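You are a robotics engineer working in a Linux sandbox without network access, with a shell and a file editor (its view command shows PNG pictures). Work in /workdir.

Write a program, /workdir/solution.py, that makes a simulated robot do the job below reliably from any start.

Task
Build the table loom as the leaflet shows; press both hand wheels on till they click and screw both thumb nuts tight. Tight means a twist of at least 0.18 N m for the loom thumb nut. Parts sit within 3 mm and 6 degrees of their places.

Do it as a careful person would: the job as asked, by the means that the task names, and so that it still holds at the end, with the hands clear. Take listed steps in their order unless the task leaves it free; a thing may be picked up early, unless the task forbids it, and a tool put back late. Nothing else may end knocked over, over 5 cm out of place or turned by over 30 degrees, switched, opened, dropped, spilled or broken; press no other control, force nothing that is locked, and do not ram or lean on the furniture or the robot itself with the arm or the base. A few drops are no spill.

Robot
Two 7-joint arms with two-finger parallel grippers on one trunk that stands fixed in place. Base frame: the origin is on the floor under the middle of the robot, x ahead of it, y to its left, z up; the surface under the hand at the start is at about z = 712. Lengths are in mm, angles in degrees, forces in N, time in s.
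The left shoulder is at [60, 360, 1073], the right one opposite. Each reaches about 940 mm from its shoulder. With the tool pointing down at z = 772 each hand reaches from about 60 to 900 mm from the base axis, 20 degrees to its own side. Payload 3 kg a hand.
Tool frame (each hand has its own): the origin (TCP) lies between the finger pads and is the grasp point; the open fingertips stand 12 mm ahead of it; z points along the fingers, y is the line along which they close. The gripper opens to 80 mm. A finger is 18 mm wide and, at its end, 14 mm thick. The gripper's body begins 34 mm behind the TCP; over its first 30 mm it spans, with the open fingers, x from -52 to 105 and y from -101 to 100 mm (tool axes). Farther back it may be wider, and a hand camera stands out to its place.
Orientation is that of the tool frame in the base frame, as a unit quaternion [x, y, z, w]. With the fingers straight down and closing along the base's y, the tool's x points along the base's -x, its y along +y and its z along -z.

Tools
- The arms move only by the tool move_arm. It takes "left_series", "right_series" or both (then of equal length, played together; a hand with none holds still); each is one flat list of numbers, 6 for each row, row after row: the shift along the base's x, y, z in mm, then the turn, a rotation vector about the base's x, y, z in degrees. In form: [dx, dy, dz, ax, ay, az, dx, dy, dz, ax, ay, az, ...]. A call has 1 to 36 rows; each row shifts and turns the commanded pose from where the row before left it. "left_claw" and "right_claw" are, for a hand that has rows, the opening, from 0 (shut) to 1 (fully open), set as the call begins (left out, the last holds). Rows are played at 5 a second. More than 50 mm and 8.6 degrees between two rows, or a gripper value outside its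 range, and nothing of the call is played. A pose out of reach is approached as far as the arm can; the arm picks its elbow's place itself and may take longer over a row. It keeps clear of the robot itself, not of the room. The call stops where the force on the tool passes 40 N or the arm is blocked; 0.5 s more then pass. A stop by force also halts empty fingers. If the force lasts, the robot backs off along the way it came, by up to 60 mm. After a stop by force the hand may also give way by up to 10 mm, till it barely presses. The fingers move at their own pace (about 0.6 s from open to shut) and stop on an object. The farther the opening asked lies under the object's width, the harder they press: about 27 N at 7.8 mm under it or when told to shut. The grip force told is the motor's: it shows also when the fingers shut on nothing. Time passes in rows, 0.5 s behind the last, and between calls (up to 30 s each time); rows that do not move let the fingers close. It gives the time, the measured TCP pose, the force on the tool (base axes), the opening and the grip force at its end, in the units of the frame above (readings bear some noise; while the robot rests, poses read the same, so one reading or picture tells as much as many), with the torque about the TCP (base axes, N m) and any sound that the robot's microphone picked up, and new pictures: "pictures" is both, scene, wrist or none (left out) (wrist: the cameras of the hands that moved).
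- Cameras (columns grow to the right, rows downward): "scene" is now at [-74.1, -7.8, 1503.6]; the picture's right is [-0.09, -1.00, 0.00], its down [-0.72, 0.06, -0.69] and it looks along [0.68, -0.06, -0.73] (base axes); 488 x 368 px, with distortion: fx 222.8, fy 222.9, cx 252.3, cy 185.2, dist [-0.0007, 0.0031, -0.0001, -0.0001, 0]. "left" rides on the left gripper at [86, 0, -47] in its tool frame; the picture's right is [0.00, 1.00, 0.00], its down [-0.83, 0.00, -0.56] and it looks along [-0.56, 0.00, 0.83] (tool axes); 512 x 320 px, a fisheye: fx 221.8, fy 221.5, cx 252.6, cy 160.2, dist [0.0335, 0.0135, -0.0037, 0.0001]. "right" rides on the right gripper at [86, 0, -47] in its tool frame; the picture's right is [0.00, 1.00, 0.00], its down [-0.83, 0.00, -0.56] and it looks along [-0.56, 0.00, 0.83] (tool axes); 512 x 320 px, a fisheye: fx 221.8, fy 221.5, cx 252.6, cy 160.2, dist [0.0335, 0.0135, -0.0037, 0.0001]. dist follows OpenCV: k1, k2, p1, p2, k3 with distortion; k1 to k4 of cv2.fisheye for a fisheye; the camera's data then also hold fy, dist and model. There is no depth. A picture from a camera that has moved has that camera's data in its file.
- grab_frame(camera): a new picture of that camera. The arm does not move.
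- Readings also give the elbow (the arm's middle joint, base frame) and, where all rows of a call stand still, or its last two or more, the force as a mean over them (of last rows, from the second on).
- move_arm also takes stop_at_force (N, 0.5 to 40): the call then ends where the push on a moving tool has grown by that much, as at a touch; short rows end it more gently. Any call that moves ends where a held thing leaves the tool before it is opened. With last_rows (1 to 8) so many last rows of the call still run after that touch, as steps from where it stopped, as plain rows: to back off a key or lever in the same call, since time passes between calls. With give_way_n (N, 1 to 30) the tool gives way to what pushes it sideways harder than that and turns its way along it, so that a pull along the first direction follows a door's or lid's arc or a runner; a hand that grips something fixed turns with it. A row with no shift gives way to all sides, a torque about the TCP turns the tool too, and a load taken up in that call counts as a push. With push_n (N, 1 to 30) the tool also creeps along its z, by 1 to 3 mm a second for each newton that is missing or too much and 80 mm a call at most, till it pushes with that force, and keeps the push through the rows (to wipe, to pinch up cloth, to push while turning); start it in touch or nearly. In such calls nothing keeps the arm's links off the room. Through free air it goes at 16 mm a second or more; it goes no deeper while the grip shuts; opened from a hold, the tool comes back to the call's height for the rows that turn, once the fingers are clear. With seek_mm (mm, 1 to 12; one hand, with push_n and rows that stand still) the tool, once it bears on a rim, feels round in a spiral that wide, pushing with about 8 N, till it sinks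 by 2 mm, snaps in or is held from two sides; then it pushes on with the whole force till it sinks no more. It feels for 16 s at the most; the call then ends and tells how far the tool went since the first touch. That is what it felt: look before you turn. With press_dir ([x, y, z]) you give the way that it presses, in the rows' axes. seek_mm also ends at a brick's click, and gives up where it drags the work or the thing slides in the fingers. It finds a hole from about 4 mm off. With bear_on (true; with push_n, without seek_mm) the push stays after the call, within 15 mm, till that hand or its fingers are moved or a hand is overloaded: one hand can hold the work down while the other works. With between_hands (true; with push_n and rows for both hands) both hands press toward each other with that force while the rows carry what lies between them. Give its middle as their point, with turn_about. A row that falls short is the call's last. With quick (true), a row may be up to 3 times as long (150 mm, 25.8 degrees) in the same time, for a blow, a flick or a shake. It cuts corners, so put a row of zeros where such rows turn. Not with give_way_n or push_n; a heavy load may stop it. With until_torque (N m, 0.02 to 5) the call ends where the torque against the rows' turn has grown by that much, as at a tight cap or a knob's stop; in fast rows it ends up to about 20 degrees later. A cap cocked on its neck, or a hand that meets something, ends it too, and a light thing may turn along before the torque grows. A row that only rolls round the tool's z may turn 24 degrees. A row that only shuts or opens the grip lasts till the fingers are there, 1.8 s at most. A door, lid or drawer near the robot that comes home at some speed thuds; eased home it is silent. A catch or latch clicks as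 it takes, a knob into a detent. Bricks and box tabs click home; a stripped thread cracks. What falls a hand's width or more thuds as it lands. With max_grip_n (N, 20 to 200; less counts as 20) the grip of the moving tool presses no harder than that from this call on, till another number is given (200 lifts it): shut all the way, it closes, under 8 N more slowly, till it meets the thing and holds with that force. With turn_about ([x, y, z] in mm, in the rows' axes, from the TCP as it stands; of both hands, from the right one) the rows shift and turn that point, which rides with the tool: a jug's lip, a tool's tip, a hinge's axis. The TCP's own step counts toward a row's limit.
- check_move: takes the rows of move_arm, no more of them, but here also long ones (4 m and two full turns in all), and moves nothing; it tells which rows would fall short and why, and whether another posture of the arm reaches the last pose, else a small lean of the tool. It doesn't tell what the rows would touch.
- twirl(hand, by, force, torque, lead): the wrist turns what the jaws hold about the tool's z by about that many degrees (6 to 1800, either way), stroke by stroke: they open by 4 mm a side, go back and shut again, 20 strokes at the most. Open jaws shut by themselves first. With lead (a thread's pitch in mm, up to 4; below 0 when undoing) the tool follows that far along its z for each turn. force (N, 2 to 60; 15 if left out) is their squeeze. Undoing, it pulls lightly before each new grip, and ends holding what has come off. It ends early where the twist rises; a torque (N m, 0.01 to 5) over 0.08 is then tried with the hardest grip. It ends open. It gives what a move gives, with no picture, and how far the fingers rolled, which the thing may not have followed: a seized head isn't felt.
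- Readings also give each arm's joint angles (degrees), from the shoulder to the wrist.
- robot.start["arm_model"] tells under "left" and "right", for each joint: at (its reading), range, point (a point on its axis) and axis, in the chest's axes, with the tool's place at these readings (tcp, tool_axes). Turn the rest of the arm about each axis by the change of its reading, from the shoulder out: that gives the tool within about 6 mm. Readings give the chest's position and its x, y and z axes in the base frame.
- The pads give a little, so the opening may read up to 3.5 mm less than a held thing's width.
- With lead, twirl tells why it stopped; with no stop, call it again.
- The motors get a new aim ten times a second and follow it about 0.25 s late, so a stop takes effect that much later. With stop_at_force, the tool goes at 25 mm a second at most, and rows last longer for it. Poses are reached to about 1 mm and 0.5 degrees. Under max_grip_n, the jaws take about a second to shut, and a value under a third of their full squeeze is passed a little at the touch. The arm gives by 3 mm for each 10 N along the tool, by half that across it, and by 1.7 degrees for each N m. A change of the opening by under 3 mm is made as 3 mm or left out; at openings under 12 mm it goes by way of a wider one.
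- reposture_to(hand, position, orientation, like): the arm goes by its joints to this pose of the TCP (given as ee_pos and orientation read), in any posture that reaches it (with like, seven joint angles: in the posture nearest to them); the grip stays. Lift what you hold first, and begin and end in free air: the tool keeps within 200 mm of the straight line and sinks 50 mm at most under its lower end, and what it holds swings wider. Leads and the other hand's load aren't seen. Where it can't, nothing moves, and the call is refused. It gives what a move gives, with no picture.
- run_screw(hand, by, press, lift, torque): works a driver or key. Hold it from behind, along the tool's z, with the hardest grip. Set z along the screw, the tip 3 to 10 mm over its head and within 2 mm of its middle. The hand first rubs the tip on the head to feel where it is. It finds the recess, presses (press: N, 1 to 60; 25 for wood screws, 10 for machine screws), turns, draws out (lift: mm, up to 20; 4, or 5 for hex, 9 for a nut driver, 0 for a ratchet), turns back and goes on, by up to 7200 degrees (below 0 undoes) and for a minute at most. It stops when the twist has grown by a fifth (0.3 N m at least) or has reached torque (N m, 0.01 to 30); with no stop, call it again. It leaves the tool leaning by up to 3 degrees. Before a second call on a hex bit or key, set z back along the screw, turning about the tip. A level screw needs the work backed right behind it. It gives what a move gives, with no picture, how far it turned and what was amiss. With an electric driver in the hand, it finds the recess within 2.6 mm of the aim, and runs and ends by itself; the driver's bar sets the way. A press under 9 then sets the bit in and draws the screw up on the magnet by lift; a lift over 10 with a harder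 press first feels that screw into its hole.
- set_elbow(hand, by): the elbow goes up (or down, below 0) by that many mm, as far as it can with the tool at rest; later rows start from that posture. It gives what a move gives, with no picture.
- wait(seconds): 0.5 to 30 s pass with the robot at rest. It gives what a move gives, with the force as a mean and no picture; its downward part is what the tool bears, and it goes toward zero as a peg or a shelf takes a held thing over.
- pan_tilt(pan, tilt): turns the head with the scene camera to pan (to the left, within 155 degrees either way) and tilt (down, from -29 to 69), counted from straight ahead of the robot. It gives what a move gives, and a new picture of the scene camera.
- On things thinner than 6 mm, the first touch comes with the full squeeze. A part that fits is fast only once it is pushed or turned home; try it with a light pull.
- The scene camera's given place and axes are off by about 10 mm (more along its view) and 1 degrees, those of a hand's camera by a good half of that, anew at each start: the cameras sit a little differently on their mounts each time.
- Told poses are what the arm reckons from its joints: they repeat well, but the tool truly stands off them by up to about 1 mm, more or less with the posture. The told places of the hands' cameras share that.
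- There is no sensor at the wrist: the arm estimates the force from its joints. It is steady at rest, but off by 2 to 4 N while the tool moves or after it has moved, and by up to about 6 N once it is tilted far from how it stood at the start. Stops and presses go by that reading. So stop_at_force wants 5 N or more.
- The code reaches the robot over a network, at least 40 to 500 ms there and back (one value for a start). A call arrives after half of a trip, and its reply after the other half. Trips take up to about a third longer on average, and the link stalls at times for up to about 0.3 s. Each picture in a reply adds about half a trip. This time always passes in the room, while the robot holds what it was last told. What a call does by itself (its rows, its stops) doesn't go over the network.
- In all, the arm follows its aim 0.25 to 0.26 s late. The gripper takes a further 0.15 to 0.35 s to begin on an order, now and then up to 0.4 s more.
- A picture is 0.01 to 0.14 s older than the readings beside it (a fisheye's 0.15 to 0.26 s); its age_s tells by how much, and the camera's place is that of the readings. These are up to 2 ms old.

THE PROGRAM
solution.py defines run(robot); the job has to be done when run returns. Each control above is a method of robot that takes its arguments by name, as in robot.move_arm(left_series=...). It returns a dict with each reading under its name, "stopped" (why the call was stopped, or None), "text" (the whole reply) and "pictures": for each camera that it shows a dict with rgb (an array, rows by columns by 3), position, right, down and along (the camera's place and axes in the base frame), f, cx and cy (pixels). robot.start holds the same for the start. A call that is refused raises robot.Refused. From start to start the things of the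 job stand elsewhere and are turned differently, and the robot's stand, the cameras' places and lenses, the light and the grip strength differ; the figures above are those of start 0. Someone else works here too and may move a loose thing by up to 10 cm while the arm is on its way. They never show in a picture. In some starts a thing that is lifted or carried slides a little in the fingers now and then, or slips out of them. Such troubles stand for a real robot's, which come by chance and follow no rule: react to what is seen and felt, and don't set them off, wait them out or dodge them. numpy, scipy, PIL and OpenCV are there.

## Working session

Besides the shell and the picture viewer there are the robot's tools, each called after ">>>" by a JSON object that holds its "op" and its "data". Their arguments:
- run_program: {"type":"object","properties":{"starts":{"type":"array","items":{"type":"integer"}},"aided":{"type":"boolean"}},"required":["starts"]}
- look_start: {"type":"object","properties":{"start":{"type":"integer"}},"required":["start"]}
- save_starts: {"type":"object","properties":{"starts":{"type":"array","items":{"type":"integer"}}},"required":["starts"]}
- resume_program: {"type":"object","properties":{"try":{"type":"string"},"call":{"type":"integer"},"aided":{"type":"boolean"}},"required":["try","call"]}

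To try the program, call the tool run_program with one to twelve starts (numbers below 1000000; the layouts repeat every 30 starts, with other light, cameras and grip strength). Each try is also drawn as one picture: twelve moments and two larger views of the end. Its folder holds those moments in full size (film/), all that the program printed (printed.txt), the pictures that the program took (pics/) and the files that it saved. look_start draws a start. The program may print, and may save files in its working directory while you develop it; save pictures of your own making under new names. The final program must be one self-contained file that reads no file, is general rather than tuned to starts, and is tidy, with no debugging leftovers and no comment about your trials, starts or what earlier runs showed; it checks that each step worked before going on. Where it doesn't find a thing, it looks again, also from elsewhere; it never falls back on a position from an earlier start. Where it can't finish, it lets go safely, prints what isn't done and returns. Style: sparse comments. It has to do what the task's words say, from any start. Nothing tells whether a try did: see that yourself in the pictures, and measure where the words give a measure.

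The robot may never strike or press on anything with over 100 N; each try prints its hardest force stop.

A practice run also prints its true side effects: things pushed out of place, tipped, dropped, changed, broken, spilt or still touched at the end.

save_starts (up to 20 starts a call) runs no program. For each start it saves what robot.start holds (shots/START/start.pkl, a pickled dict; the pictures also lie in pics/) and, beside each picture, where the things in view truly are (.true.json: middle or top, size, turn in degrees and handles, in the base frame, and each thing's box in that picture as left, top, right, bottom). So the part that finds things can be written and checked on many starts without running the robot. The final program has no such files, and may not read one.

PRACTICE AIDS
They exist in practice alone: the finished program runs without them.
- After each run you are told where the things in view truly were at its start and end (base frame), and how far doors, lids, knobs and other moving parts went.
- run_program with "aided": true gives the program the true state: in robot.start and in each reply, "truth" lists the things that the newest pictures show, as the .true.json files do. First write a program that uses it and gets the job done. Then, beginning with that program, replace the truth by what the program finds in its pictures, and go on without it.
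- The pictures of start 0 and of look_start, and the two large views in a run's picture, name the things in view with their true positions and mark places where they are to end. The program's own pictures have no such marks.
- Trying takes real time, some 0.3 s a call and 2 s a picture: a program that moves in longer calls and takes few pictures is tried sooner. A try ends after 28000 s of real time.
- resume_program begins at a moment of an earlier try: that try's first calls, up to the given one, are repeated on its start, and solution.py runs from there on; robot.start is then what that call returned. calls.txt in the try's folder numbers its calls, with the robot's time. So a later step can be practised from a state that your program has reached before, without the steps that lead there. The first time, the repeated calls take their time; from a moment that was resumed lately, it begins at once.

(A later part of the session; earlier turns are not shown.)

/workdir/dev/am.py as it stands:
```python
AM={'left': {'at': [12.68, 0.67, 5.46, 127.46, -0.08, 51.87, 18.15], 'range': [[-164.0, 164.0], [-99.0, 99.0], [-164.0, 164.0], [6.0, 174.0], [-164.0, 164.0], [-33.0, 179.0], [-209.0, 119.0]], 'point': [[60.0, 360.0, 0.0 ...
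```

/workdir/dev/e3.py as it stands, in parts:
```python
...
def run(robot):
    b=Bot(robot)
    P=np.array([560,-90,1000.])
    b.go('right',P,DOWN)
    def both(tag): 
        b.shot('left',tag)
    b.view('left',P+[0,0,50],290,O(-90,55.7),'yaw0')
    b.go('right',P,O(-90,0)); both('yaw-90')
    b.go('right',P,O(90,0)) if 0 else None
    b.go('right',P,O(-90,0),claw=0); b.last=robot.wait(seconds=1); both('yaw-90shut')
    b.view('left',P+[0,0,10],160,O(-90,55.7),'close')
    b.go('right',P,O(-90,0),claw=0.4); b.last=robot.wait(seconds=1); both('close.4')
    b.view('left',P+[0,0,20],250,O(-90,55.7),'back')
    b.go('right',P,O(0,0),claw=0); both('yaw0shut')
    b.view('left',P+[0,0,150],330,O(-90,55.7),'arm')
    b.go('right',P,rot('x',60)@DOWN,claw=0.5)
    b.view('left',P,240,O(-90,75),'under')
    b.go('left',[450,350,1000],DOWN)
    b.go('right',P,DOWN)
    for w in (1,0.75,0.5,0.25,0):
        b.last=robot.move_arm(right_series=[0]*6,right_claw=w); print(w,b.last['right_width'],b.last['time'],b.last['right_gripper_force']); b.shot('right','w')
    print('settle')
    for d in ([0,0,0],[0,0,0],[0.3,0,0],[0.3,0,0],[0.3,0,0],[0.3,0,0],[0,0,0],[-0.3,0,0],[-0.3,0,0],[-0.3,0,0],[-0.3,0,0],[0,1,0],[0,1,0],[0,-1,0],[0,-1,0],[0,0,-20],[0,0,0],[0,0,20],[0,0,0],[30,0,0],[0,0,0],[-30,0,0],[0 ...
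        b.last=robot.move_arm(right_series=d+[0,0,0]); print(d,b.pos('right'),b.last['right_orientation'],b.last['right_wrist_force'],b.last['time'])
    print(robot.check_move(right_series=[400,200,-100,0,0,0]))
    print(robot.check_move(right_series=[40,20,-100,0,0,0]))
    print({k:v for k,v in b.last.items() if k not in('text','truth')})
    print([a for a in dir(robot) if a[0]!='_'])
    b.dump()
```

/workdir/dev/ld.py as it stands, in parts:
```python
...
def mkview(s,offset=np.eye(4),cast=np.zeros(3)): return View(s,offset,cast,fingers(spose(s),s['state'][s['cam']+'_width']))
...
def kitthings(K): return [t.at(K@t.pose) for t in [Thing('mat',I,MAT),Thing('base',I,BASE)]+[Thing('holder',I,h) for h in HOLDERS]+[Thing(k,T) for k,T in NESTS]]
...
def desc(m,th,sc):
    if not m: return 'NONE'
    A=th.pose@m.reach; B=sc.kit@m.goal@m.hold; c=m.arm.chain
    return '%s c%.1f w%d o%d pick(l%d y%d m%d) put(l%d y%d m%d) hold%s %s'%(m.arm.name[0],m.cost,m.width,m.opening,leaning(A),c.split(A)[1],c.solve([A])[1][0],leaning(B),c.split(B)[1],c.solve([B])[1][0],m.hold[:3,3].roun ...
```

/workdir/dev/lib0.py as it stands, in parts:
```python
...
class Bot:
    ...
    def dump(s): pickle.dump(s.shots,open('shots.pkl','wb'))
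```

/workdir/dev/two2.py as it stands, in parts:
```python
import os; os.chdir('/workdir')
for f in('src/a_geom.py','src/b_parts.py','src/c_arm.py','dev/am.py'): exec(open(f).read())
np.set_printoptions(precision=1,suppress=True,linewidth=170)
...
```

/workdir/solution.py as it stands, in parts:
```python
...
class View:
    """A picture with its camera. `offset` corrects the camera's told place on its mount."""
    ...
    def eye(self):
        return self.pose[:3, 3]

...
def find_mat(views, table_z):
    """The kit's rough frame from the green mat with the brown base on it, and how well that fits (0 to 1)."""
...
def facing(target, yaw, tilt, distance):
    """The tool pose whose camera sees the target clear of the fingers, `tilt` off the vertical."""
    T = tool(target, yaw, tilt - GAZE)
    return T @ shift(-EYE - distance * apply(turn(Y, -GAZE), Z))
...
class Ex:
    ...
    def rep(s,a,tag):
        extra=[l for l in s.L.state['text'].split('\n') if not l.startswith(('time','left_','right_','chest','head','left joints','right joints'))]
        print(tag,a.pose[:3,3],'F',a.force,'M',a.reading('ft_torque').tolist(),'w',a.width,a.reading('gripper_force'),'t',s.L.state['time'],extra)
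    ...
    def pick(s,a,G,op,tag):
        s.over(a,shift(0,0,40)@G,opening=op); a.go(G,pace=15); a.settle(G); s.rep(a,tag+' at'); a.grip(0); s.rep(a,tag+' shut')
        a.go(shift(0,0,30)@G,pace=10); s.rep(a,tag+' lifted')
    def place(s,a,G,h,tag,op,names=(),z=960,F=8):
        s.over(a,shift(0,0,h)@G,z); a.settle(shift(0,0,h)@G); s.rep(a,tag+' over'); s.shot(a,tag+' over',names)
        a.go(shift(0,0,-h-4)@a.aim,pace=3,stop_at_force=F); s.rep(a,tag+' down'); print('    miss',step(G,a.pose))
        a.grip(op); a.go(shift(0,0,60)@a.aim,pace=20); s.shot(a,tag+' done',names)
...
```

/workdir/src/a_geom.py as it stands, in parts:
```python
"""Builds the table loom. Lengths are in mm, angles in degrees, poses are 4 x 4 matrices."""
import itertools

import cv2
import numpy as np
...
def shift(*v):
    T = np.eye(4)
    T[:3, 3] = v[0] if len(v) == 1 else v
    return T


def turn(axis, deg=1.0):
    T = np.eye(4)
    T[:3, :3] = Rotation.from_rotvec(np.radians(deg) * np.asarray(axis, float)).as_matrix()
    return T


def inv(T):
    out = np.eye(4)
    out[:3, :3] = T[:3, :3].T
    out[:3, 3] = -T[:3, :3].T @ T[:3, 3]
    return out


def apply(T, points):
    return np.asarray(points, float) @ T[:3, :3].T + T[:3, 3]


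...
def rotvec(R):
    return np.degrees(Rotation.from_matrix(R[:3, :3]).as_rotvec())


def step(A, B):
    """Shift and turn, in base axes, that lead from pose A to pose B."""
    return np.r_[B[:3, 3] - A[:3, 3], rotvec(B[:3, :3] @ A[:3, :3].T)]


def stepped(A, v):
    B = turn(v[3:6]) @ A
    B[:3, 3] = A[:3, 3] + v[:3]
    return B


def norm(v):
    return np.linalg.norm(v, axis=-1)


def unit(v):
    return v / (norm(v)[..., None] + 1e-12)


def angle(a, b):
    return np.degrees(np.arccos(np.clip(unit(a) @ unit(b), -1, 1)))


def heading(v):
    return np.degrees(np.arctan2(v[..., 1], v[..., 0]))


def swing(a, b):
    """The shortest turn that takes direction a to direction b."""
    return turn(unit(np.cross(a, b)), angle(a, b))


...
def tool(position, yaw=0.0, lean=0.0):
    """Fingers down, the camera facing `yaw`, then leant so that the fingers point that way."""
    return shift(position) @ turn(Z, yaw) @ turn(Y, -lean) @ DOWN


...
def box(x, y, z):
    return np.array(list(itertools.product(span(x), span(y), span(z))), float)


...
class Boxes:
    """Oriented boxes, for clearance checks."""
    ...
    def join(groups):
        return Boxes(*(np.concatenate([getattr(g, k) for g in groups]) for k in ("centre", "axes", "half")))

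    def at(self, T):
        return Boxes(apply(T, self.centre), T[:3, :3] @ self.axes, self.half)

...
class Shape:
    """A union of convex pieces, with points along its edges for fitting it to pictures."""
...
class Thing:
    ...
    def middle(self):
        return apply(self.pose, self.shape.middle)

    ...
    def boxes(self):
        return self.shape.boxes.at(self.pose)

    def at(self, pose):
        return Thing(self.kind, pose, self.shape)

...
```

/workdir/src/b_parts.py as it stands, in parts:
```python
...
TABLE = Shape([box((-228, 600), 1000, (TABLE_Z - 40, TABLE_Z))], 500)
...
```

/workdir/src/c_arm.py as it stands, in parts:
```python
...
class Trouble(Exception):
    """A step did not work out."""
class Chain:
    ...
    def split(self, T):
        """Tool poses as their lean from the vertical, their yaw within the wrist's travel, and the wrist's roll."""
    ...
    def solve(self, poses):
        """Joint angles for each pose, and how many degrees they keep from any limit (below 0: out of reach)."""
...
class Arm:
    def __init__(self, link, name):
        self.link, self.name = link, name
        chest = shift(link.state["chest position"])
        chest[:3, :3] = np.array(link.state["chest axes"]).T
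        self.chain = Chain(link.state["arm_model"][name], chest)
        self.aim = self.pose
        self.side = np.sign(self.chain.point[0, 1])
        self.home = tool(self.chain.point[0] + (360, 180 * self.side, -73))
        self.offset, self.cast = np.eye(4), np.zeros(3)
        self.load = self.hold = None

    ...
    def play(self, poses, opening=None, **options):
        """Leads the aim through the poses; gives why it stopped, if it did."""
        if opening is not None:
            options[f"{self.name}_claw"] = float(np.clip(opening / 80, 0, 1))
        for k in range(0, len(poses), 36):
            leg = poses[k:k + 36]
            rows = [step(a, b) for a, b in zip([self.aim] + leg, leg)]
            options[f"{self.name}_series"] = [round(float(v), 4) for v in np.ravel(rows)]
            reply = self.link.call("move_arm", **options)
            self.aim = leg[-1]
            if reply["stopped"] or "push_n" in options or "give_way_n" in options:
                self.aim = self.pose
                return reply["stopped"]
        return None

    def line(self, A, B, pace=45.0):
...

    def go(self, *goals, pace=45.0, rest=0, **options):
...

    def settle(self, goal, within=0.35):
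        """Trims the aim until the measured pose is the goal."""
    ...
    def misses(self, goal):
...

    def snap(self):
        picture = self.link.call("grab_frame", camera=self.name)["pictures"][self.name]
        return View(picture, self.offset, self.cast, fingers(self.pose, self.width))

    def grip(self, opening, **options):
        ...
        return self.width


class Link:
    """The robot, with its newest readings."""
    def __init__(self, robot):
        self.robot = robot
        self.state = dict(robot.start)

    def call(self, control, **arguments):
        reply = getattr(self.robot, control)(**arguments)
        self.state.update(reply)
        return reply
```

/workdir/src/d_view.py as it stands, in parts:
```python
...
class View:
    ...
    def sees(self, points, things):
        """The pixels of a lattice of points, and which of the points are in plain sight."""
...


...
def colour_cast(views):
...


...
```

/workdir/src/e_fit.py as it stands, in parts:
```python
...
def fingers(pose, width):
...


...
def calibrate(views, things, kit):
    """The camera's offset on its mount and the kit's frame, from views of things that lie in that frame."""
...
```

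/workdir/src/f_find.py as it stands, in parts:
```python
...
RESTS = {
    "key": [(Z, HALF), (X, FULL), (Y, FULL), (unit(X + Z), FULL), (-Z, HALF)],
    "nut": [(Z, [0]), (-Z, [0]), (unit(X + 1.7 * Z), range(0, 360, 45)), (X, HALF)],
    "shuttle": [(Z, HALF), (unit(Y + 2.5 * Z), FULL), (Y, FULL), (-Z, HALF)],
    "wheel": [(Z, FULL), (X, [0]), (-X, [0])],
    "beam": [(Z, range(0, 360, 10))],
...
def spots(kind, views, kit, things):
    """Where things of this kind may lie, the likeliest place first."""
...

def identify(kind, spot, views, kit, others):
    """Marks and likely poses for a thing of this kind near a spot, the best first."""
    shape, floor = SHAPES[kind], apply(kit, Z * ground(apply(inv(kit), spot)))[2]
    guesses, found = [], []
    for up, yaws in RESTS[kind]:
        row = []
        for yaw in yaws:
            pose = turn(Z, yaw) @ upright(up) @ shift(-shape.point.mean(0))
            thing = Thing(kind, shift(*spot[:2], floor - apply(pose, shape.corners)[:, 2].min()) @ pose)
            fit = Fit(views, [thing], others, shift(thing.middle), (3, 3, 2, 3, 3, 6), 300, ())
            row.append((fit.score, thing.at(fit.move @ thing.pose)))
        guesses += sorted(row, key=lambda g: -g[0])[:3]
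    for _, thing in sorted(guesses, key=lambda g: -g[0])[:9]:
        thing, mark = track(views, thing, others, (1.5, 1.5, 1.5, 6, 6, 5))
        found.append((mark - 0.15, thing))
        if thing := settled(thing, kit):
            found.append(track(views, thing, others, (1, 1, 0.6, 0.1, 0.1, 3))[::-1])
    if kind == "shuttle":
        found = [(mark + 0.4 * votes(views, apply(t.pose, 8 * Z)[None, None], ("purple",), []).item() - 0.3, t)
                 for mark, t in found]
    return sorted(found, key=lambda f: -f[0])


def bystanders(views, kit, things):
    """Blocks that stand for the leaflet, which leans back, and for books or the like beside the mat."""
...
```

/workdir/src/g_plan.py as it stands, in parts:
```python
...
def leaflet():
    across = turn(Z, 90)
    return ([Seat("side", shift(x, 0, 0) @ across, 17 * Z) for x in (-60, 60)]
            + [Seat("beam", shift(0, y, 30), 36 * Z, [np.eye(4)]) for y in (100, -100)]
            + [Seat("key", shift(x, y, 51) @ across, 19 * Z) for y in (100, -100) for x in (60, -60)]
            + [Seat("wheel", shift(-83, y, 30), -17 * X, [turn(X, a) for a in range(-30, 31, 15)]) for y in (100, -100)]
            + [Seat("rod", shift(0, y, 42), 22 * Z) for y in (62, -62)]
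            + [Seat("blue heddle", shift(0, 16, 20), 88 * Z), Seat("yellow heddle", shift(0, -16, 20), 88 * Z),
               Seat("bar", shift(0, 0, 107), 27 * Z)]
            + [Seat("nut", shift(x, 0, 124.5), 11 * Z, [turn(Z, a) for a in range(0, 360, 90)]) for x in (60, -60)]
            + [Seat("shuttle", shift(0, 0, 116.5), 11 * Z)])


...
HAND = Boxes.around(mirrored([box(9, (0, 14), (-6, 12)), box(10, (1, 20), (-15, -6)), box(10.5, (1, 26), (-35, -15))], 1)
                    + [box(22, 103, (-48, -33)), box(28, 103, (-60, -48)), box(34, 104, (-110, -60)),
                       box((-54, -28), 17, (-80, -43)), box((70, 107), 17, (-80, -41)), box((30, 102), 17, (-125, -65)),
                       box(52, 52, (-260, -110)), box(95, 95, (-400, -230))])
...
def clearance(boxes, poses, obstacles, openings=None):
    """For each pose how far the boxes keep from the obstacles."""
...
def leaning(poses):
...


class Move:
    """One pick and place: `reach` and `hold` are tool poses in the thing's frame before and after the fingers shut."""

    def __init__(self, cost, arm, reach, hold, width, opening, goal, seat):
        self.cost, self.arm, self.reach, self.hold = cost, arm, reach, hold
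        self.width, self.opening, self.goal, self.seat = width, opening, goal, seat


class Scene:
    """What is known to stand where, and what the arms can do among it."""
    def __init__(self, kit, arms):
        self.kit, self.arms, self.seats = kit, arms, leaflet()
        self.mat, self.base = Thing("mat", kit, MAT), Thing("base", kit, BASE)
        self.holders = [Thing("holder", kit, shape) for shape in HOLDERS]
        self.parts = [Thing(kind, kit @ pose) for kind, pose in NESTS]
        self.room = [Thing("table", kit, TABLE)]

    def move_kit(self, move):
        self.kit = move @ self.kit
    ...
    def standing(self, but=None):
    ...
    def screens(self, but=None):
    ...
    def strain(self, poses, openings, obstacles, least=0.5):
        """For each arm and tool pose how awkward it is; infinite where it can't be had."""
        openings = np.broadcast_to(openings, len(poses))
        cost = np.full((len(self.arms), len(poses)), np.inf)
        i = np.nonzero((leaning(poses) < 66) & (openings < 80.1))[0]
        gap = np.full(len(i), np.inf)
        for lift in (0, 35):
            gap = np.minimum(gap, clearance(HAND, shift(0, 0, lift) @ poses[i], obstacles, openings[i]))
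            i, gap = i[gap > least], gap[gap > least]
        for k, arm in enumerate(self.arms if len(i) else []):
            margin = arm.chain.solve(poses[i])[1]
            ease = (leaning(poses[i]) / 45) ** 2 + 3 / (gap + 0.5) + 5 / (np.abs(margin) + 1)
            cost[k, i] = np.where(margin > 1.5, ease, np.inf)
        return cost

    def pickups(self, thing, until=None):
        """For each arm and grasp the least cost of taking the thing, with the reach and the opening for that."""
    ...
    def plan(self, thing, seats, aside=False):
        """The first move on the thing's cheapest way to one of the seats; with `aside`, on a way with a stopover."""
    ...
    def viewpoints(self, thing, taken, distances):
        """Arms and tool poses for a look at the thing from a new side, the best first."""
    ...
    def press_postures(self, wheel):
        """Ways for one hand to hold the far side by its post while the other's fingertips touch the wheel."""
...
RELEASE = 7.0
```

```bash
cd /workdir; python3 - <<'EOF'
import re
s=open('src/c_arm.py').read()
s=s.replace('''            if reply["stopped"] or "push_n" in options or "give_way_n" in options:
                self.aim = self.pose
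                return reply["stopped"]
''','''            if reply["stopped"] or "out of reach" in reply["text"] or "push_n" in options:
                self.aim = self.pose
                return reply["stopped"]
''')
s=s.replace('''        self.state = dict(robot.start)
''','''        self.state, self.clicks = dict(robot.start), 0
''')
s=s.replace('''        self.state.update(reply)
''','''        self.state.update(reply)
        self.clicks += bool(re.search("heard:.*(snap|click)", reply.get("text", "")))
''')
open('src/c_arm.py','w').write(s)
s=open('src/a_geom.py').read()
s=s.replace("import itertools\n","import itertools\nimport re\n")
open('src/a_geom.py','w').write(s)
s=open('src/g_plan.py').read()
s=s.replace('''        self.room = [Thing("table", kit, TABLE)]
''','''        self.room = [Thing("table", kit, TABLE)]
        self.failures = []
''')
s=s.replace('''            cost[k, i] = np.where(margin > 1.5, ease, np.inf)
''','''            for pose in [pose for who, pose in self.failures if who is arm]:
                apart = ((poses[i] - pose) ** 2 * (1, 1, 1, 1e-4)).sum((1, 2))
                ease += 3 * np.exp(-apart / 0.3)
            cost[k, i] = np.where(margin > 1.5, ease, np.inf)
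''')
open('src/g_plan.py','w').write(s)
EOF
cat > src/h_look.py <<'EOF'

# ---------------------------------------------------------------- getting about and looking

TABLE_HEIGHT = 712.0
# What the left hand looks at for an overview, and from where: x, y, yaw, tilt, distance. The right one mirrors it.
OVERVIEW = [(-60, 340, 0, 12, 250), (-60, 230, -75, 52, 265), (-70, 270, 60, 45, 265), (50, 190, 10, 25, 245),
            (-100, 90, 0, 10, 225), (70, 40, -20, 50, 270), (20, 20, -90, 28, 225), (-130, 110, -150, 30, 245)]
LOOSE = ("key", "nut", "shuttle")
SEEN = 0.7
ROOM = 14.0


def raised(T, z):
    return shift(0, 0, max(z - T[2, 3], 0)) @ T


class Observer:
    """Moves the hands through free air and keeps the scene true to what their cameras see."""

    def __init__(self, robot):
        self.link = Link(robot)
        self.arms = [Arm(self.link, name) for name in ("left", "right")]
        self.scene = Scene(np.eye(4), self.arms)

    def room(self, arm, poses, opening):
        obstacles = self.scene.obstacles()
        gaps = [clearance(HAND, poses, obstacles, width) for width in (opening, arm.width)]
        if arm.load:
            gaps.append(clearance(arm.load.shape.boxes, poses @ inv(arm.hold), obstacles))
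        return np.min(gaps)

    def glide(self, arm, goal, **options):
        if norm(step(arm.aim, goal)) < 0.2 and options.get("opening") is None:
            return
        stopped = arm.go(goal, **options)
        self.check_load(arm)
        if stopped or arm.misses(goal):
            arm.aim = arm.pose
            self.scene.failures.append((arm, goal))
            raise Trouble(f"the {arm.name} hand did not get through: {stopped or 'out of reach'}")

    def check_load(self, arm):
        if arm.load and (arm.width < arm.gripped - 4 or "left the" in (self.link.state["stopped"] or "")):
            thing, arm.load = arm.load, None
            thing.pose = arm.pose @ inv(arm.hold)
            self.lose(thing)

    def lose(self, thing):
        self.scene.parts.remove(thing)
        self.scene.lost.append(thing)
        for seat in self.scene.seats:
            if seat.part is thing:
                seat.part, seat.done = None, False
        raise Trouble(f"lost the {thing.kind}")

    def travel(self, arm, goal, opening=None, alone=True):
        """Goes up as far as needed, across and down; with `alone`, the other arm gets out of the way first."""
        for other in self.arms if alone else []:
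            if other is not arm and other.misses(other.home):
                self.travel(other, other.home, alone=False)
        for z in np.arange(min(arm.aim[2, 3], goal[2, 3]), self.scene.kit[2, 3] + 420, 15):
            start, end = raised(arm.aim, z), raised(goal, z)
            if self.room(arm, [start] + arm.line(start, end, 12), arm.width if opening is None else opening) >= ROOM:
                break
        self.glide(arm, start, pace=25)
        try:
            self.glide(arm, end, opening=opening, rest=1)
        except Trouble:
            self.scene.failures.append((arm, goal))
            raise
        self.glide(arm, goal, pace=20, rest=1)

    def look(self, arm, near):
        """A picture, by which the kit's frame is also trimmed around a point."""
        view, scene = arm.snap(), self.scene
        fixed = [scene.mat, scene.base] + scene.holders + [s.part for s in scene.seats if s.part and s.kind != "key"]
        others = [t for t in scene.screens() if t not in fixed]
        others += [arm.load.at(arm.pose @ inv(arm.hold))] if arm.load else []
        fit = Fit([view], fixed, others, shift(near), (1.5, 1.5, 0.5, 0, 0, 0.2))
        if fit.support > 0.25 and fit.count > 100:
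            scene.move_kit(fit.move)
        return view

    def look_at(self, thing, taken, distances):
        for arm, pose in self.scene.viewpoints(thing, taken, distances)[:1]:
            self.travel(arm, pose, 80)
            return self.look(arm, thing.middle)
        raise Trouble(f"no view of the {thing.kind}")

    def overview(self, arm):
        views, obstacles = [], self.scene.obstacles()
        for x, y, yaw, tilt, distance in OVERVIEW:
            wish = self.scene.kit @ facing((x, arm.side * y, 0), arm.side * yaw, tilt, distance)
            back = unit((arm.chain.point[0] - wish[:3, 3]) * (1, 1, 0))
            poses = np.array([shift(d * back + h * Z) @ wish for h in range(0, 101, 20) for d in range(0, 200, 20)])
            for pose in poses[(arm.chain.solve(poses)[1] > 5) & (clearance(HAND, poses, obstacles, 80) > ROOM)][:1]:
                self.travel(arm, pose, 80)
                views.append(arm.snap())
        return views

    def find_kit(self):
        views = [View(picture) for picture in self.link.state["pictures"].values()]
        for pan in (0, -40, 40, None):
            kit, score = find_mat(views, TABLE_HEIGHT)
            if score > 0.3:
                return kit
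            if pan is not None:
                views.append(View(self.link.call("pan_tilt", pan=pan, tilt=45)["pictures"]["scene"]))
        raise Trouble("the mat with the loom's parts is not in sight")

    def survey(self):
        scene, views = self.scene, []
        scene.move_kit(self.find_kit() @ inv(scene.kit))
        for arm in self.arms:
            own = self.overview(arm)
            arm.cast = colour_cast(own)
            for view in own:
                view.cast = arm.cast
            things = [t.at(inv(scene.kit) @ t.pose) for t in [scene.mat, scene.base] + scene.standing()]
            arm.offset, kit, support = calibrate(own, things, scene.kit)
            scene.move_kit(kit @ inv(scene.kit))
            if support < 0.2:
                raise Trouble("the loom's parts can't be made out")
            views += own
        scene.room[0].pose = scene.kit
        scene.room[1:] = bystanders(views, scene.kit, scene.standing())
        for thing in scene.parts:
            seen, mark = track(self.nearest(views, thing.middle, thing), thing, scene.screens(thing), (1.5, .7, .4, .5, .5, .7))
            thing.pose, thing.sure = seen.pose, mark > SEEN
        for kind in LOOSE:
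            self.discover(kind, views)

    def nearest(self, views, point, but=None):
        clear = [v for v in views if v.sees(point[None, None], self.scene.screens(but))[1].all()]
        return sorted(clear or views, key=lambda v: norm(v.eye - point))[:3]

    def missing(self, kind):
        return sum(s.kind == kind for s in self.scene.seats) - sum(t.kind == kind for t in self.scene.parts)

    def discover(self, kind, views):
        """Adds the missing things of a kind that the views show."""
        scene = self.scene
        found = [identify(kind, spot, self.nearest(views, spot), scene.kit, scene.screens())[0]
                 for _, spot in spots(kind, views, scene.kit, scene.standing())[:self.missing(kind) + 3]]
        for mark, thing in sorted(found, key=lambda f: -f[0]):
            known = any(t.kind == kind and norm(t.middle - thing.middle) < 15 for t in scene.parts)
            if mark > SEEN and self.missing(kind) and not known:
                thing.sure = False
                scene.parts.append(thing)

    def search(self, kind, last_seen=None):
        """Looks for missing things, first where one was last seen, then all over the mat."""
        views, missing = [], self.missing(kind)
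        for k in range(4 if last_seen else 0):
            below = last_seen.at(shift(0, 0, self.scene.kit[2, 3] - last_seen.middle[2]) @ last_seen.pose)
            views.append(self.look_at(below, views, (230, 280)))
            if k:
                self.discover(kind, views[-3:])
                if self.missing(kind) < missing:
                    return
        self.discover(kind, [view for arm in self.arms for view in self.overview(arm)])
        if self.missing(kind) == missing:
            raise Trouble(f"a {kind} can't be found")

    def inspect(self, thing):
        """Looks from several sides until it is clear how the thing lies."""
        scene, views = self.scene, []
        for k in range(4):
            views.append(self.look_at(thing, views, thing.shape.radius + np.array([100, 130, 170])))
            mark, best = track(views, thing, scene.screens(thing), (1.5, 1.5, 1, 3, 3, 3))[::-1]
            found = [(mark - 0.1, best)]
            if k and thing.kind in RESTS:
                found += identify(thing.kind, thing.middle, views, scene.kit, scene.screens(thing))
            mark, best = max(found, key=lambda f: f[0])
            rival = max([m for m, t in found if not alike(t, best)], default=0)
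            if k and mark > SEEN:
                thing.pose = best.pose
                if mark > rival + 0.12 or k == 3:
                    thing.sure = True
                    return
            elif k:
                break
        self.lose(thing)
EOF
cat > src/i_build.py <<'EOF'

# ---------------------------------------------------------------- building

TOUCH = 8.0
TWIST = 0.28
WHEEL_HOME, NUT_HOME = -81.5, 118.5


class Builder(Observer):
    def grasp(self, thing, move):
        """Looks at the thing from just above it, goes down and shuts the fingers on it."""
        arm, scene = move.arm, self.scene
        tips = apply(thing.pose @ move.reach, box(9, move.opening / 2 + 14, (12,)))[:, 2].min()
        above = shift(0, 0, max(35, apply(thing.pose, thing.shape.corners)[:, 2].max() + 16 - tips))
        self.travel(arm, above @ thing.pose @ move.reach, move.opening)
        view = self.look(arm, thing.middle)
        seen, mark = track([view], thing, scene.screens(thing), (1.5, 1.5, 0.4, 0.7, 0.7, 50 / thing.shape.radius))
        if mark < SEEN or norm(seen.middle - thing.middle) > 4:
            thing.sure = False
            raise Trouble(f"the {thing.kind} is not as last seen")
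        thing.pose = seen.pose
        goal = thing.pose @ move.reach
        arm.settle(above @ goal)
        if arm.go(goal, pace=5, stop_at_force=TOUCH) and arm.pose[2, 3] > goal[2, 3] + 3:
            scene.failures.append((arm, goal))
            width = None
        else:
            width = arm.grip(0)
        if width is None or abs(width - move.width) > 3:
            arm.grip(move.opening)
            arm.go(above @ goal, pace=15)
            thing.sure = False
            raise Trouble(f"no grip on the {thing.kind}")
        arm.load, arm.gripped, arm.origin = thing, width, inv(scene.kit) @ thing.pose
        arm.hold = squared(inv(thing.pose) @ arm.pose, move.hold)

    def lift(self, arm, by):
        if arm.go(shift(by) @ arm.aim, pace=5, stop_at_force=25):
            self.check_load(arm)
            raise Trouble(f"the {arm.load.kind} is stuck")
        self.check_load(arm)

    def gauge(self, arm, near):
        """Looks how the load sits between the fingers."""
        view = self.look(arm, near)
        held = arm.load.at(arm.pose @ inv(arm.hold))
        (seen, mark), (slid, rival) = (track([view], held, self.scene.screens(), spread, 800, arm.pose) for spread in
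                                       ((1, 0.5, 0.8, 0.5, 2, 0.5), (4, 0.5, 4, 0.5, 8, 0.5)))
        if max(mark, rival) > SEEN:
            arm.hold = inv((slid if rival > mark + 0.08 else seen).pose) @ arm.pose

    def lower(self, arm, goal, way):
        """Leads the load to its goal by feel; gives how far short of it the load stays."""
        short = np.inf
        for _ in range(4):
            before, short = short, (goal - arm.pose @ inv(arm.hold))[:3, 3] @ way
            if short < 0.5 or short > before - 0.5:
                break
            start = arm.aim
            arm.go(shift((short + 3) * way) @ start, pace=3, stop_at_force=TOUCH)
            self.check_load(arm)
            pushed = step(start, arm.pose)[:3]
            arm.aim = shift(way * (pushed @ way)) @ start
        return short

    def put(self, arm, goal, entry):
        """Brings the load into a pose in the kit's frame, against the direction of `entry`."""
        scene = self.scene
        before = shift(entry) @ goal
        self.travel(arm, shift(0, 0, 20) @ scene.kit @ before @ arm.hold)
        self.gauge(arm, apply(scene.kit, goal[:3, 3]))
        for aside in (0, 0, 1.5, -1.5):
            for _ in range(3):
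                arm.settle(scene.kit @ before @ arm.hold)
                self.gauge(arm, apply(scene.kit, goal[:3, 3]))
                if norm(step(arm.pose, scene.kit @ before @ arm.hold)) < 2:
                    break
            way = -unit(scene.kit[:3, :3] @ entry)
            arm.settle(shift(aside * np.cross(way, arm.aim[:3, 1])) @ scene.kit @ before @ arm.hold)
            start = arm.aim
            if self.lower(arm, scene.kit @ goal, way) < 2:
                return
            arm.go(start, pace=5, stop_at_force=25)
        raise Trouble(f"the {arm.load.kind} does not go in")

    def let_go(self, arm, way):
        thing, arm.load = arm.load, None
        thing.pose, thing.handled = arm.pose @ inv(arm.hold), True
        arm.grip(arm.gripped + RELEASE)
        arm.go(shift(32 * way) @ arm.aim, pace=10, rest=1)

    def check_seat(self, seat, view):
        """Whether the view shows the seat's part in its place."""
        thing, home = seat.part, self.scene.kit @ seat.pose
        home = thing.at(min((home @ T for T in seat.turns), key=lambda T: norm(step(T, thing.pose))))
        spread = np.r_[0.5 + 2 * np.abs(unit(seat.entry)), np.full(3, 40 / thing.shape.radius)]
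        seen, mark = track([view], home, self.scene.screens(thing), spread, frame=shift(home.middle) @ turn(rotvec(self.scene.kit)))
        miss = step(home.pose, seen.pose)
        thing.pose = stepped(home.pose, 0.5 * miss)
        return mark > SEEN and norm(miss[:3]) < 2.5 and norm(miss[3:]) < 5

    def carry(self, thing, seats, aside=False):
        if not thing.sure:
            self.inspect(thing)
        move = self.scene.plan(thing, seats, aside)
        if not move:
            thing.sure = False
            raise Trouble(f"no way to take the {thing.kind}")
        arm, entry = move.arm, move.seat.entry if move.seat else 8 * Z
        self.grasp(thing, move)
        self.lift(arm, 25 * Z)
        self.put(arm, move.goal, entry)
        self.let_go(arm, unit(self.scene.kit[:3, :3] @ entry))
        if move.seat:
            view = self.look(arm, thing.middle)
            move.seat.part = thing
            self.check_seat(move.seat, view)
            move.seat.done = thing.kind not in ("wheel", "nut")
        else:
            thing.pose = self.scene.kit @ move.goal

    def spare(self, kind):
        seated = [s.part for s in self.scene.seats]
        return [t for t in self.scene.parts if t.kind == kind and t not in seated]

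    def free_seats(self, kind):
        return [s for s in self.scene.seats if s.kind == kind and not s.part]

    def clear_way(self):
        """Sets aside the loose things that the rising loom would shut in."""
        scene = self.scene
        for thing in [t for kind in LOOSE for t in self.spare(kind) if not t.handled]:
            x, y, _ = apply(inv(scene.kit), thing.middle)
            if x > -150 and abs(y) < 230:
                if not thing.sure:
                    self.inspect(thing)
                seats = self.free_seats(thing.kind)
                if x > 0 and scene.pickups(thing)[0].min() > 5:
                    self.slide_heddles(thing)
                if scene.pickups(thing, seats[0])[0].min() > scene.pickups(thing)[0].min() + 1.5:
                    self.carry(thing, seats, aside=True)

    def slide_heddles(self, thing):
        """Draws the heddles forward in their holder, if that opens the way to the thing."""
        scene = self.scene
        heddles = self.spare("blue heddle") + self.spare("yellow heddle")
        rests = [t.pose for t in heddles]
        for t in heddles:
            t.pose = t.pose @ shift(-30 - apply(inv(scene.kit), t.middle)[0], 0, 0)
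        cost, lane = scene.pickups(thing)[0].min(), Boxes.join([t.boxes for t in heddles])
        for t, pose in zip(heddles, rests):
            t.pose = pose
        blockers = [t for kind in LOOSE for t in self.spare(kind) if t.boxes.gaps(lane).min() < 6]
        if cost >= scene.pickups(thing)[0].min() - 1 or any(np.isinf(scene.pickups(t)[0].min()) for t in blockers):
            return
        for t in blockers:
            self.carry(t, self.free_seats(t.kind), aside=True)
        for t in heddles:
            move = scene.plan(t, self.free_seats(t.kind))
            by = -30 - apply(inv(scene.kit), t.middle)[0]
            if move and by < -5:
                self.grasp(t, move)
                arm, start = move.arm, shift(0, 0, 2) @ move.arm.aim
                arm.go(start, shift(by * scene.kit[:3, 0]) @ start, pace=4, stop_at_force=TOUCH)
                arm.go(shift(0, 0, -5) @ arm.aim, pace=2, stop_at_force=6)
                self.let_go(arm, Z)

    def press(self, seat):
        """Pushes a wheel along its stub till it clicks, while the other hand holds the loom."""
        scene, clicks = self.scene, self.link.clicks
        for holder, hold, presser, touch in scene.press_postures(seat.part)[:1]:
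            way = scene.kit[:3, 0]
            self.travel(holder, shift(0, 0, 60) @ hold, 30)
            holder.settle(shift(0, 0, 45) @ hold)
            if holder.go(hold, pace=5, stop_at_force=TOUCH) or abs(holder.grip(0) - 12) > 2:
                scene.failures.append((holder, hold))
                raise Trouble("no hold on the loom")
            holder.go(shift(0, 0, -4) @ hold, pace=1)
            self.travel(presser, shift(-22 * way) @ touch, 0, alone=False)
            presser.settle(shift(-6 * way) @ touch)
            rest, start = presser.force, presser.aim
            for _ in range(40):
                miss = step(presser.pose, touch)[:3]
                if self.link.clicks > clicks or (rest - presser.force) @ way > 33 or miss @ way < -12:
                    break
                if presser.go(shift(1.2 * way + 0.4 * (miss - way * (miss @ way))) @ presser.aim):
                    break
            presser.go(shift(-10 * way) @ start, pace=4)
            presser.settle(shift(-22 * way) @ touch, 2)
            holder.go(hold, pace=1)
            holder.grip(30)
            holder.go(shift(0, 0, 60) @ hold, pace=15)
            self.travel(presser, presser.home, alone=False)
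            scene.failures.append((presser, touch))
        if self.link.clicks == clicks:
            raise Trouble("the wheel does not click")
        seat.pose[0, 3], seat.done = WHEEL_HOME, True

    def tighten(self, seat):
        scene, nut = self.scene, seat.part
        poses = np.array([scene.kit @ tool((*seat.pose[:2, 3], NUT_HOME + 10), yaw) for yaw in range(-180, 180, 15)])
        cost = scene.strain(poses, 38.0, scene.obstacles(nut))
        cost += [np.abs(arm.chain.split(poses)[2] + 45) / 90 for arm in self.arms]
        k, j = np.unravel_index(cost.argmin(), cost.shape)
        arm, place = self.arms[k], inv(scene.kit) @ poses[j]
        self.travel(arm, shift(0, 0, 35) @ poses[j], 38)
        self.check_seat(seat, self.look(arm, nut.middle))
        place[:2, 3] = apply(inv(scene.kit), nut.middle)[:2]
        arm.settle(shift(0, 0, 20) @ scene.kit @ place)
        if arm.go(scene.kit @ place, pace=4, stop_at_force=TOUCH):
            raise Trouble("the fingers don't get around the nut")
        for _ in range(9):
            stopped = self.link.call("twirl", hand=arm.name, by=540, force=15, torque=TWIST, lead=1.0)["stopped"]
            arm.settle(shift(step(arm.pose, scene.kit @ place)[:3]) @ arm.pose)
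            if stopped:
                break
        arm.go(shift(0, 0, 35) @ arm.aim, pace=10, rest=1)
        if "torque" not in (stopped or ""):
            raise Trouble("the nut does not get tight")
        seat.pose[2, 3] = NUT_HOME
        self.check_seat(seat, self.look(arm, nut.middle))
        seat.done = True

    def advance(self, seat):
        scene = self.scene
        while scene.lost:
            thing = scene.lost.pop()
            self.search(thing.kind, thing)
        if seat.part:
            return self.press(seat) if seat.kind == "wheel" else self.tighten(seat)
        if seat.kind == "side":
            self.clear_way()
        if not self.spare(seat.kind):
            self.search(seat.kind)
        thing = max(self.spare(seat.kind), key=lambda t: apply(inv(scene.kit), t.middle)[1])
        self.carry(thing, self.free_seats(seat.kind) if seat.kind == "key" else [seat])

    def free_hands(self):
        """Puts back whatever a hand still holds, and lifts the hands clear."""
        for arm in self.arms:
            if arm.load:
                self.put(arm, arm.origin, 25 * Z)
                self.let_go(arm, Z)

    def build(self):
        self.survey()
        for seat in self.scene.seats:
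            for _ in range(16 if seat.kind == "key" else 7):
                try:
                    if not seat.done:
                        self.free_hands()
                        self.advance(seat)
                except Trouble as trouble:
                    print(f"{seat}: {trouble}")
            if not seat.done:
                break
        for arm in self.arms:
            self.travel(arm, arm.home, alone=False)


def run(robot):
    builder = Builder(robot)
    try:
        builder.build()
    except Trouble as trouble:
        print(trouble)
    undone = [str(seat) for seat in builder.scene.seats if not seat.done]
    print("Not done: " + ", ".join(undone) if undone else "The loom is built.")
EOF
python3 - <<'EOF'
s=open('src/g_plan.py').read()
s=s.replace("        self.failures = []\n","        self.failures, self.lost = [], []\n")
s=s.replace('''class Move:''','''def squared(reach, hold):
    """The tool's pose in a thing's frame once the pads have turned and pushed the thing onto the hold's closing line."""
    T = shift(hold[:3, 3]) @ swing(reach[:3, 1], hold[:3, 1]) @ shift(-hold[:3, 3]) @ reach
    return T @ shift(0, (hold - T)[:3, 3] @ hold[:3, 1], 0)


class Move:''')
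open('src/g_plan.py','w').write(s)
s=open('src/f_find.py').read()
s=s.replace('''def identify(''','''def alike(a, b):
    """Whether two poses of a thing fill much the same space."""
    p, q = (apply(t.pose, t.shape.corners) for t in (a, b))
    return norm(p[:, None] - q).min(1).max() < 0.25 * a.shape.radius


def identify(''')
open('src/f_find.py','w').write(s)
s=open('src/c_arm.py').read()
s=s.replace("self.load = self.hold = None","self.load = self.hold = self.gripped = self.origin = None")
open('src/c_arm.py','w').write(s)
EOF
cat > dev/log.py <<'EOF'

# ================================================================ dev harness
import pickle, time, traceback
np.set_printoptions(precision=1,suppress=True,linewidth=200,sign=' ')
class D: n=0; truth={}; now=[]; snaps=[]; B=None; depth=0; f=None; quiet=0; states={}
def log(*a):
    if D.f is None: D.f=open('log.txt','w')
    D.f.write('%4d %6.1f '%(D.n,D.B.link.state['time'] if D.B else 0)+' '*D.depth+' '.join(str(x) for x in a)+'\n'); D.f.flush()
def f1(v): return '['+' '.join('%.1f'%x for x in np.ravel(v))+']'
def kitp(p): return f1(apply(inv(D.B.scene.kit),p))
def terr(th):
    nm={'wheel':'hand wheel'}.get(th.kind,th.kind)
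    T=[t for t in D.now if nm in t['name']]
    if not T: return ''
    t=min(T,key=lambda t:norm(t['centre']-th.middle))
    return 'TRUE err'+f1(th.middle-t['centre'])+' yaw %.1f/%d tilt %.1f/%d'%(heading(th.pose[:3,0])%180,t['yaw']%180,angle(th.pose[:3,2],Z),t['tilt'])
_call=Link.call
def call(self,control,**k):
    D.n+=1
    r=_call(self,control,**k)
    if control=='grab_frame': D.now=r.get('truth') or []
    extra=[l for l in r.get('text','').split('\n') if l and not l.startswith(('time','left_','right_','chest','head','left joint','right joint','stops so far','picture','truth'))]
    if control!='grab_frame':
        h=k.get('hand') or ('left' if 'left_series' in k else 'right')
        if extra or 'stop_at_force' in k or D.verbose:
            log('.',control,h[0],f1(r[h+'_ee_pos']),'F',f1(r[h+'_wrist_force']),'w',r[h+'_width'],' | '.join(extra).replace("the force on the tool changed by as much as was asked; the commanded pose now lies on the row's line, as far along as the tool got",'touch')[:260])
    return r
Link.call=call; D.verbose=False
def state():
    B=D.B; s=B.scene
    return dict(kit=s.kit,parts=[(t.kind,t.pose,t.sure,t.handled) for t in s.parts],room=[(t.kind,t.pose,t.shape.pieces) for t in s.room],
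        seats=[(s.parts.index(x.part) if x.part else None,x.done,x.pose.copy()) for x in s.seats],lost=[(t.kind,t.pose) for t in s.lost],
        arms=[(a.offset,a.cast,s.parts.index(a.load) if a.load else None,a.hold,a.pose,a.width) for a in B.arms])
def restore(B,S):
    s=B.scene; s.move_kit(S['kit']@inv(s.kit)); s.parts=[]
    for k,p,su,h in S['parts']: t=Thing(k,np.array(p)); t.sure=su; t.handled=h; s.parts.append(t)
    s.room=[Thing(k,p,Shape(pc,500 if k=='table' else 50)) for k,p,pc in S['room']]; s.lost=[Thing(*x) for x in S['lost']]
    for x,(i,d,p) in zip(s.seats,S['seats']): x.part=None if i is None else s.parts[i]; x.done=d; x.pose=p
    for a,(o,c,l,h,_,w) in zip(B.arms,S['arms']): a.offset=o; a.cast=c; a.load=None if l is None else s.parts[l]; a.hold=h; a.gripped=w
_snap=Arm.snap
def snap(self):
    v=_snap(self); v.n=D.n; D.snaps.append(dict(n=D.n,arm=self.name,truth=D.now,state=state())); return v
Arm.snap=snap
def show(x):
    if isinstance(x,Thing): return x.kind+kitp(x.middle)
    if isinstance(x,Arm): return x.name
    if isinstance(x,Move): return 'move'
    if isinstance(x,View): return 'v%d'%x.n
    if isinstance(x,np.ndarray): return f1(x[:3,3]) if x.shape==(4,4) else f1(x)
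    if isinstance(x,list): return '('+','.join(show(y) for y in x[:4])+')'
    if isinstance(x,float): return '%.2f'%x
    return str(x)
def wrap(cls,name,before=True,after=None,verbose=False):
    f=getattr(cls,name,None)
    if f is None: return
    def g(self,*a,**k):
        if before: log(name,*[show(x) for x in a],*(['%s=%s'%(q,show(x)) for q,x in k.items()]))
        D.depth+=1; v=D.verbose; D.verbose=v or verbose
        try: r=f(self,*a,**k)
        finally: D.depth-=1; D.verbose=v
        if after: log(name,'->',after(self,r,*a))
        return r
    setattr(cls,name,g)
def descr(sc,m,th,*a):
    if not m: return 'NONE'
    A=th.pose@m.reach; B=sc.kit@m.goal@m.hold; c=m.arm.chain
    return '%s c%.1f w%d o%d pick(l%d y%d m%d) put(l%d y%d m%d) hold%s %s'%(m.arm.name[0],m.cost,m.width,m.opening,leaning(A),c.split(A)[1],c.solve([A])[1][0],leaning(B),c.split(B)[1],c.solve([B])[1][0],f1(m.hold[:3,3]),m.seat or ('stage',m.goal[:3,3].round().tolist(),round(angle(m.goal[:3,2],Z))))
for n in 'survey search grasp put let_go slide_heddles tighten carry review'.split(): wrap(Builder,n)
wrap(Builder,'press',verbose=True)
wrap(Builder,'inspect',after=lambda s,r,t,*a:show(t)+' up'+f1(t.pose[2,:3])+terr(t))
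wrap(Builder,'lower',False,lambda s,r,*a:show(r))
wrap(Builder,'check_seat',False,lambda s,r,*a:str(r)+('' if r else ' !!'))
wrap(Builder,'discover',False,lambda s,r,k,*a:' '.join(show(t) for t in s.scene.parts if t.kind==k))
wrap(Scene,'plan',False,descr)
_adv=Builder.advance
def advance(self,seat):
    log('=====',seat,'cpu %.0f'%time.process_time()); D.states[D.n]=state()
    if STOP and STOP in str(seat): raise KeyboardInterrupt
    return _adv(self,seat)
Builder.advance=advance
_tr=Trouble.__init__
def tinit(self,*a): _tr(self,*a); log('!! TROUBLE',*a)
Trouble.__init__=tinit
_track=track
def track(views,thing,others,spread,tries=400,frame=None):
    r=_track(views,thing,others,spread,tries,frame)
    if not D.quiet:
        F=shift(thing.middle) if frame is None else frame
        log('track',thing.kind,show(views),'mark %.2f'%r[1],f1(step(np.eye(4),inv(F)@r[0].pose@inv(thing.pose)@F)),terr(r[0]))
    return r
_ident=identify
def identify(kind,spot,views,*a,**k):
    D.quiet+=1
    try: r=_ident(kind,spot,views,*a,**k)
    finally: D.quiet-=1
    if r: log('identify',show(views),show(r[0][1]),'mark %.2f rival %.2f'%(r[0][0],max([m for m,t in r if not alike(t,r[0][1])],default=0)),'up',f1(r[0][1].pose[2,:3]))
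    return r
_mk=Scene.move_kit
def move_kit(self,move):
    K=self.kit; _mk(self,move)
    if D.B: log('kit',f1(self.kit[:3,3]),'yaw %.2f'%heading(self.kit[:3,0]),'by',f1(step(K,self.kit)[:3]))
Scene.move_kit=move_kit
_init=Builder.__init__
def init(self,robot):
    if RESUME: robot.start.setdefault('arm_model',AM)
    _init(self,robot); D.B=self
    if RESUME:
        import base64
        D.n,S=pickle.loads(base64.b64decode(RESUME)); restore(self,S); self.survey=lambda:None
Builder.__init__=init
_run=run
def run(robot):
    try: _run(robot)
    except KeyboardInterrupt: pass
    except Exception: log(traceback.format_exc()); print(traceback.format_exc()[-600:])
    finally:
        log('END cpu %.0f'%time.process_time()); pickle.dump((D.snaps,D.states),open('snaps.pkl','wb'))
EOF
cat > mk.py <<'EOF'
# python3 mk.py [final] [stop=word] [resume=run:call] [extra=file]
import sys,glob,pickle,base64
a=dict((x+'=').split('=')[:2] for x in sys.argv[1:])
s='\n'.join(open(f).read() for f in sorted(glob.glob('/workdir/src/*.py')))
if 'final' not in a:
    R=None
    if 'resume' in a:
        d,n=a['resume'].split(':'); st=pickle.load(open(f'/workdir/runs/{d}/snaps.pkl','rb'))[1]
        R=base64.b64encode(pickle.dumps((int(n),st[int(n)]))).decode()
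    s+='\nSTOP=%r\nRESUME=%r\n'%(a.get('stop'),R)+open('/workdir/dev/am.py').read()+open('/workdir/dev/log.py').read()
    if 'extra' in a: s+=open(a['extra']).read()
open('/workdir/solution.py','w').write(s); compile(s,'s','exec')
EOF
python3 mk.py stop=beam; cat > dev/t5.py <<'EOF'
exec(open('/workdir/dev/ld.py').read())
TH=kitthings(I)
for d in sorted(glob.glob('runs/014_*'))[:5]:
    S=pickle.load(open(d+'/shots.pkl','rb')); K=S[0]['K']; print(find_mat([View(p) for p in S[0]['start']['pictures'].values()],712)[1])
    for h in('left','right'):
        V=[mkview(s) for s in S if s['cam']==h]; t=time.time(); c=colour_cast(V)
        for v in V: v.cast=c
        off,kit,sup=calibrate(V,TH,K)
        print(d[9:],h,step(I,off),step(I,kit),round(sup,2),round(time.time()-t,1))
EOF
export OMP_NUM_THREADS=1 OPENBLAS_NUM_THREADS=1; python3 dev/t5.py
```

```text
0.6046486
start0 left [-1.12 -6.03 12.62  0.01 -0.1  -0.39] [ 715.19 -111.02  733.6    -0.11   -0.06   -0.05] 0.48 2.9
start0 right [ 3.18 -2.9  -0.23 -0.04  0.26  0.41] [ 714.22 -110.16  733.64    0.02   -0.      0.07] 0.62 2.7
0.53571415
start1 left [ 6.39 -2.18  1.91 -0.25  0.37  0.31] [ 714.42 -110.23  732.99   -0.08   -0.      0.04] 0.56 2.9
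start1 right [-0.3  -2.54 -2.82 -0.22  0.04 -0.1 ] [ 714.21 -109.96  733.1     0.02    0.04    0.04] 0.63 2.7
0.53303814
start13 left [ 5.62  3.09 -6.9  -0.53 -0.07 -1.01] [ 715.18 -210.18  732.8     0.02    0.03   -0.01] 0.61 3.1
start13 right [-1.72 -1.58 -9.51 -0.55 -0.19 -0.06] [ 715.35 -211.09  734.05    0.06   -0.01    0.02] 0.57 2.8
0.5804095
start15 left [-7.36 -3.8  -4.97  0.34  0.07 -0.5 ] [ 714.37 -109.36  732.35    0.01    0.03   -0.02] 0.58 2.9
start15 right [-0.16  0.87 -7.01 -0.4   0.05 -0.48] [ 715.43 -109.59  733.11    0.1     0.02    0.03] 0.61 2.7
0.5775317
start18 left [ 0.58  2.76 -8.42 -0.92 -0.68 -0.19] [ 715.15 -109.13  733.44   -0.01    0.     -0.01] 0.52 2.8
start18 right [ 1.95  8.3  -5.71  0.5  -0.09  0.24] [ 715.24 -110.84  733.47    0.08    0.1     0.01] 0.64 2.6
```

```bash
cd /workdir; python3 mk.py
```

```text
(no output)
```

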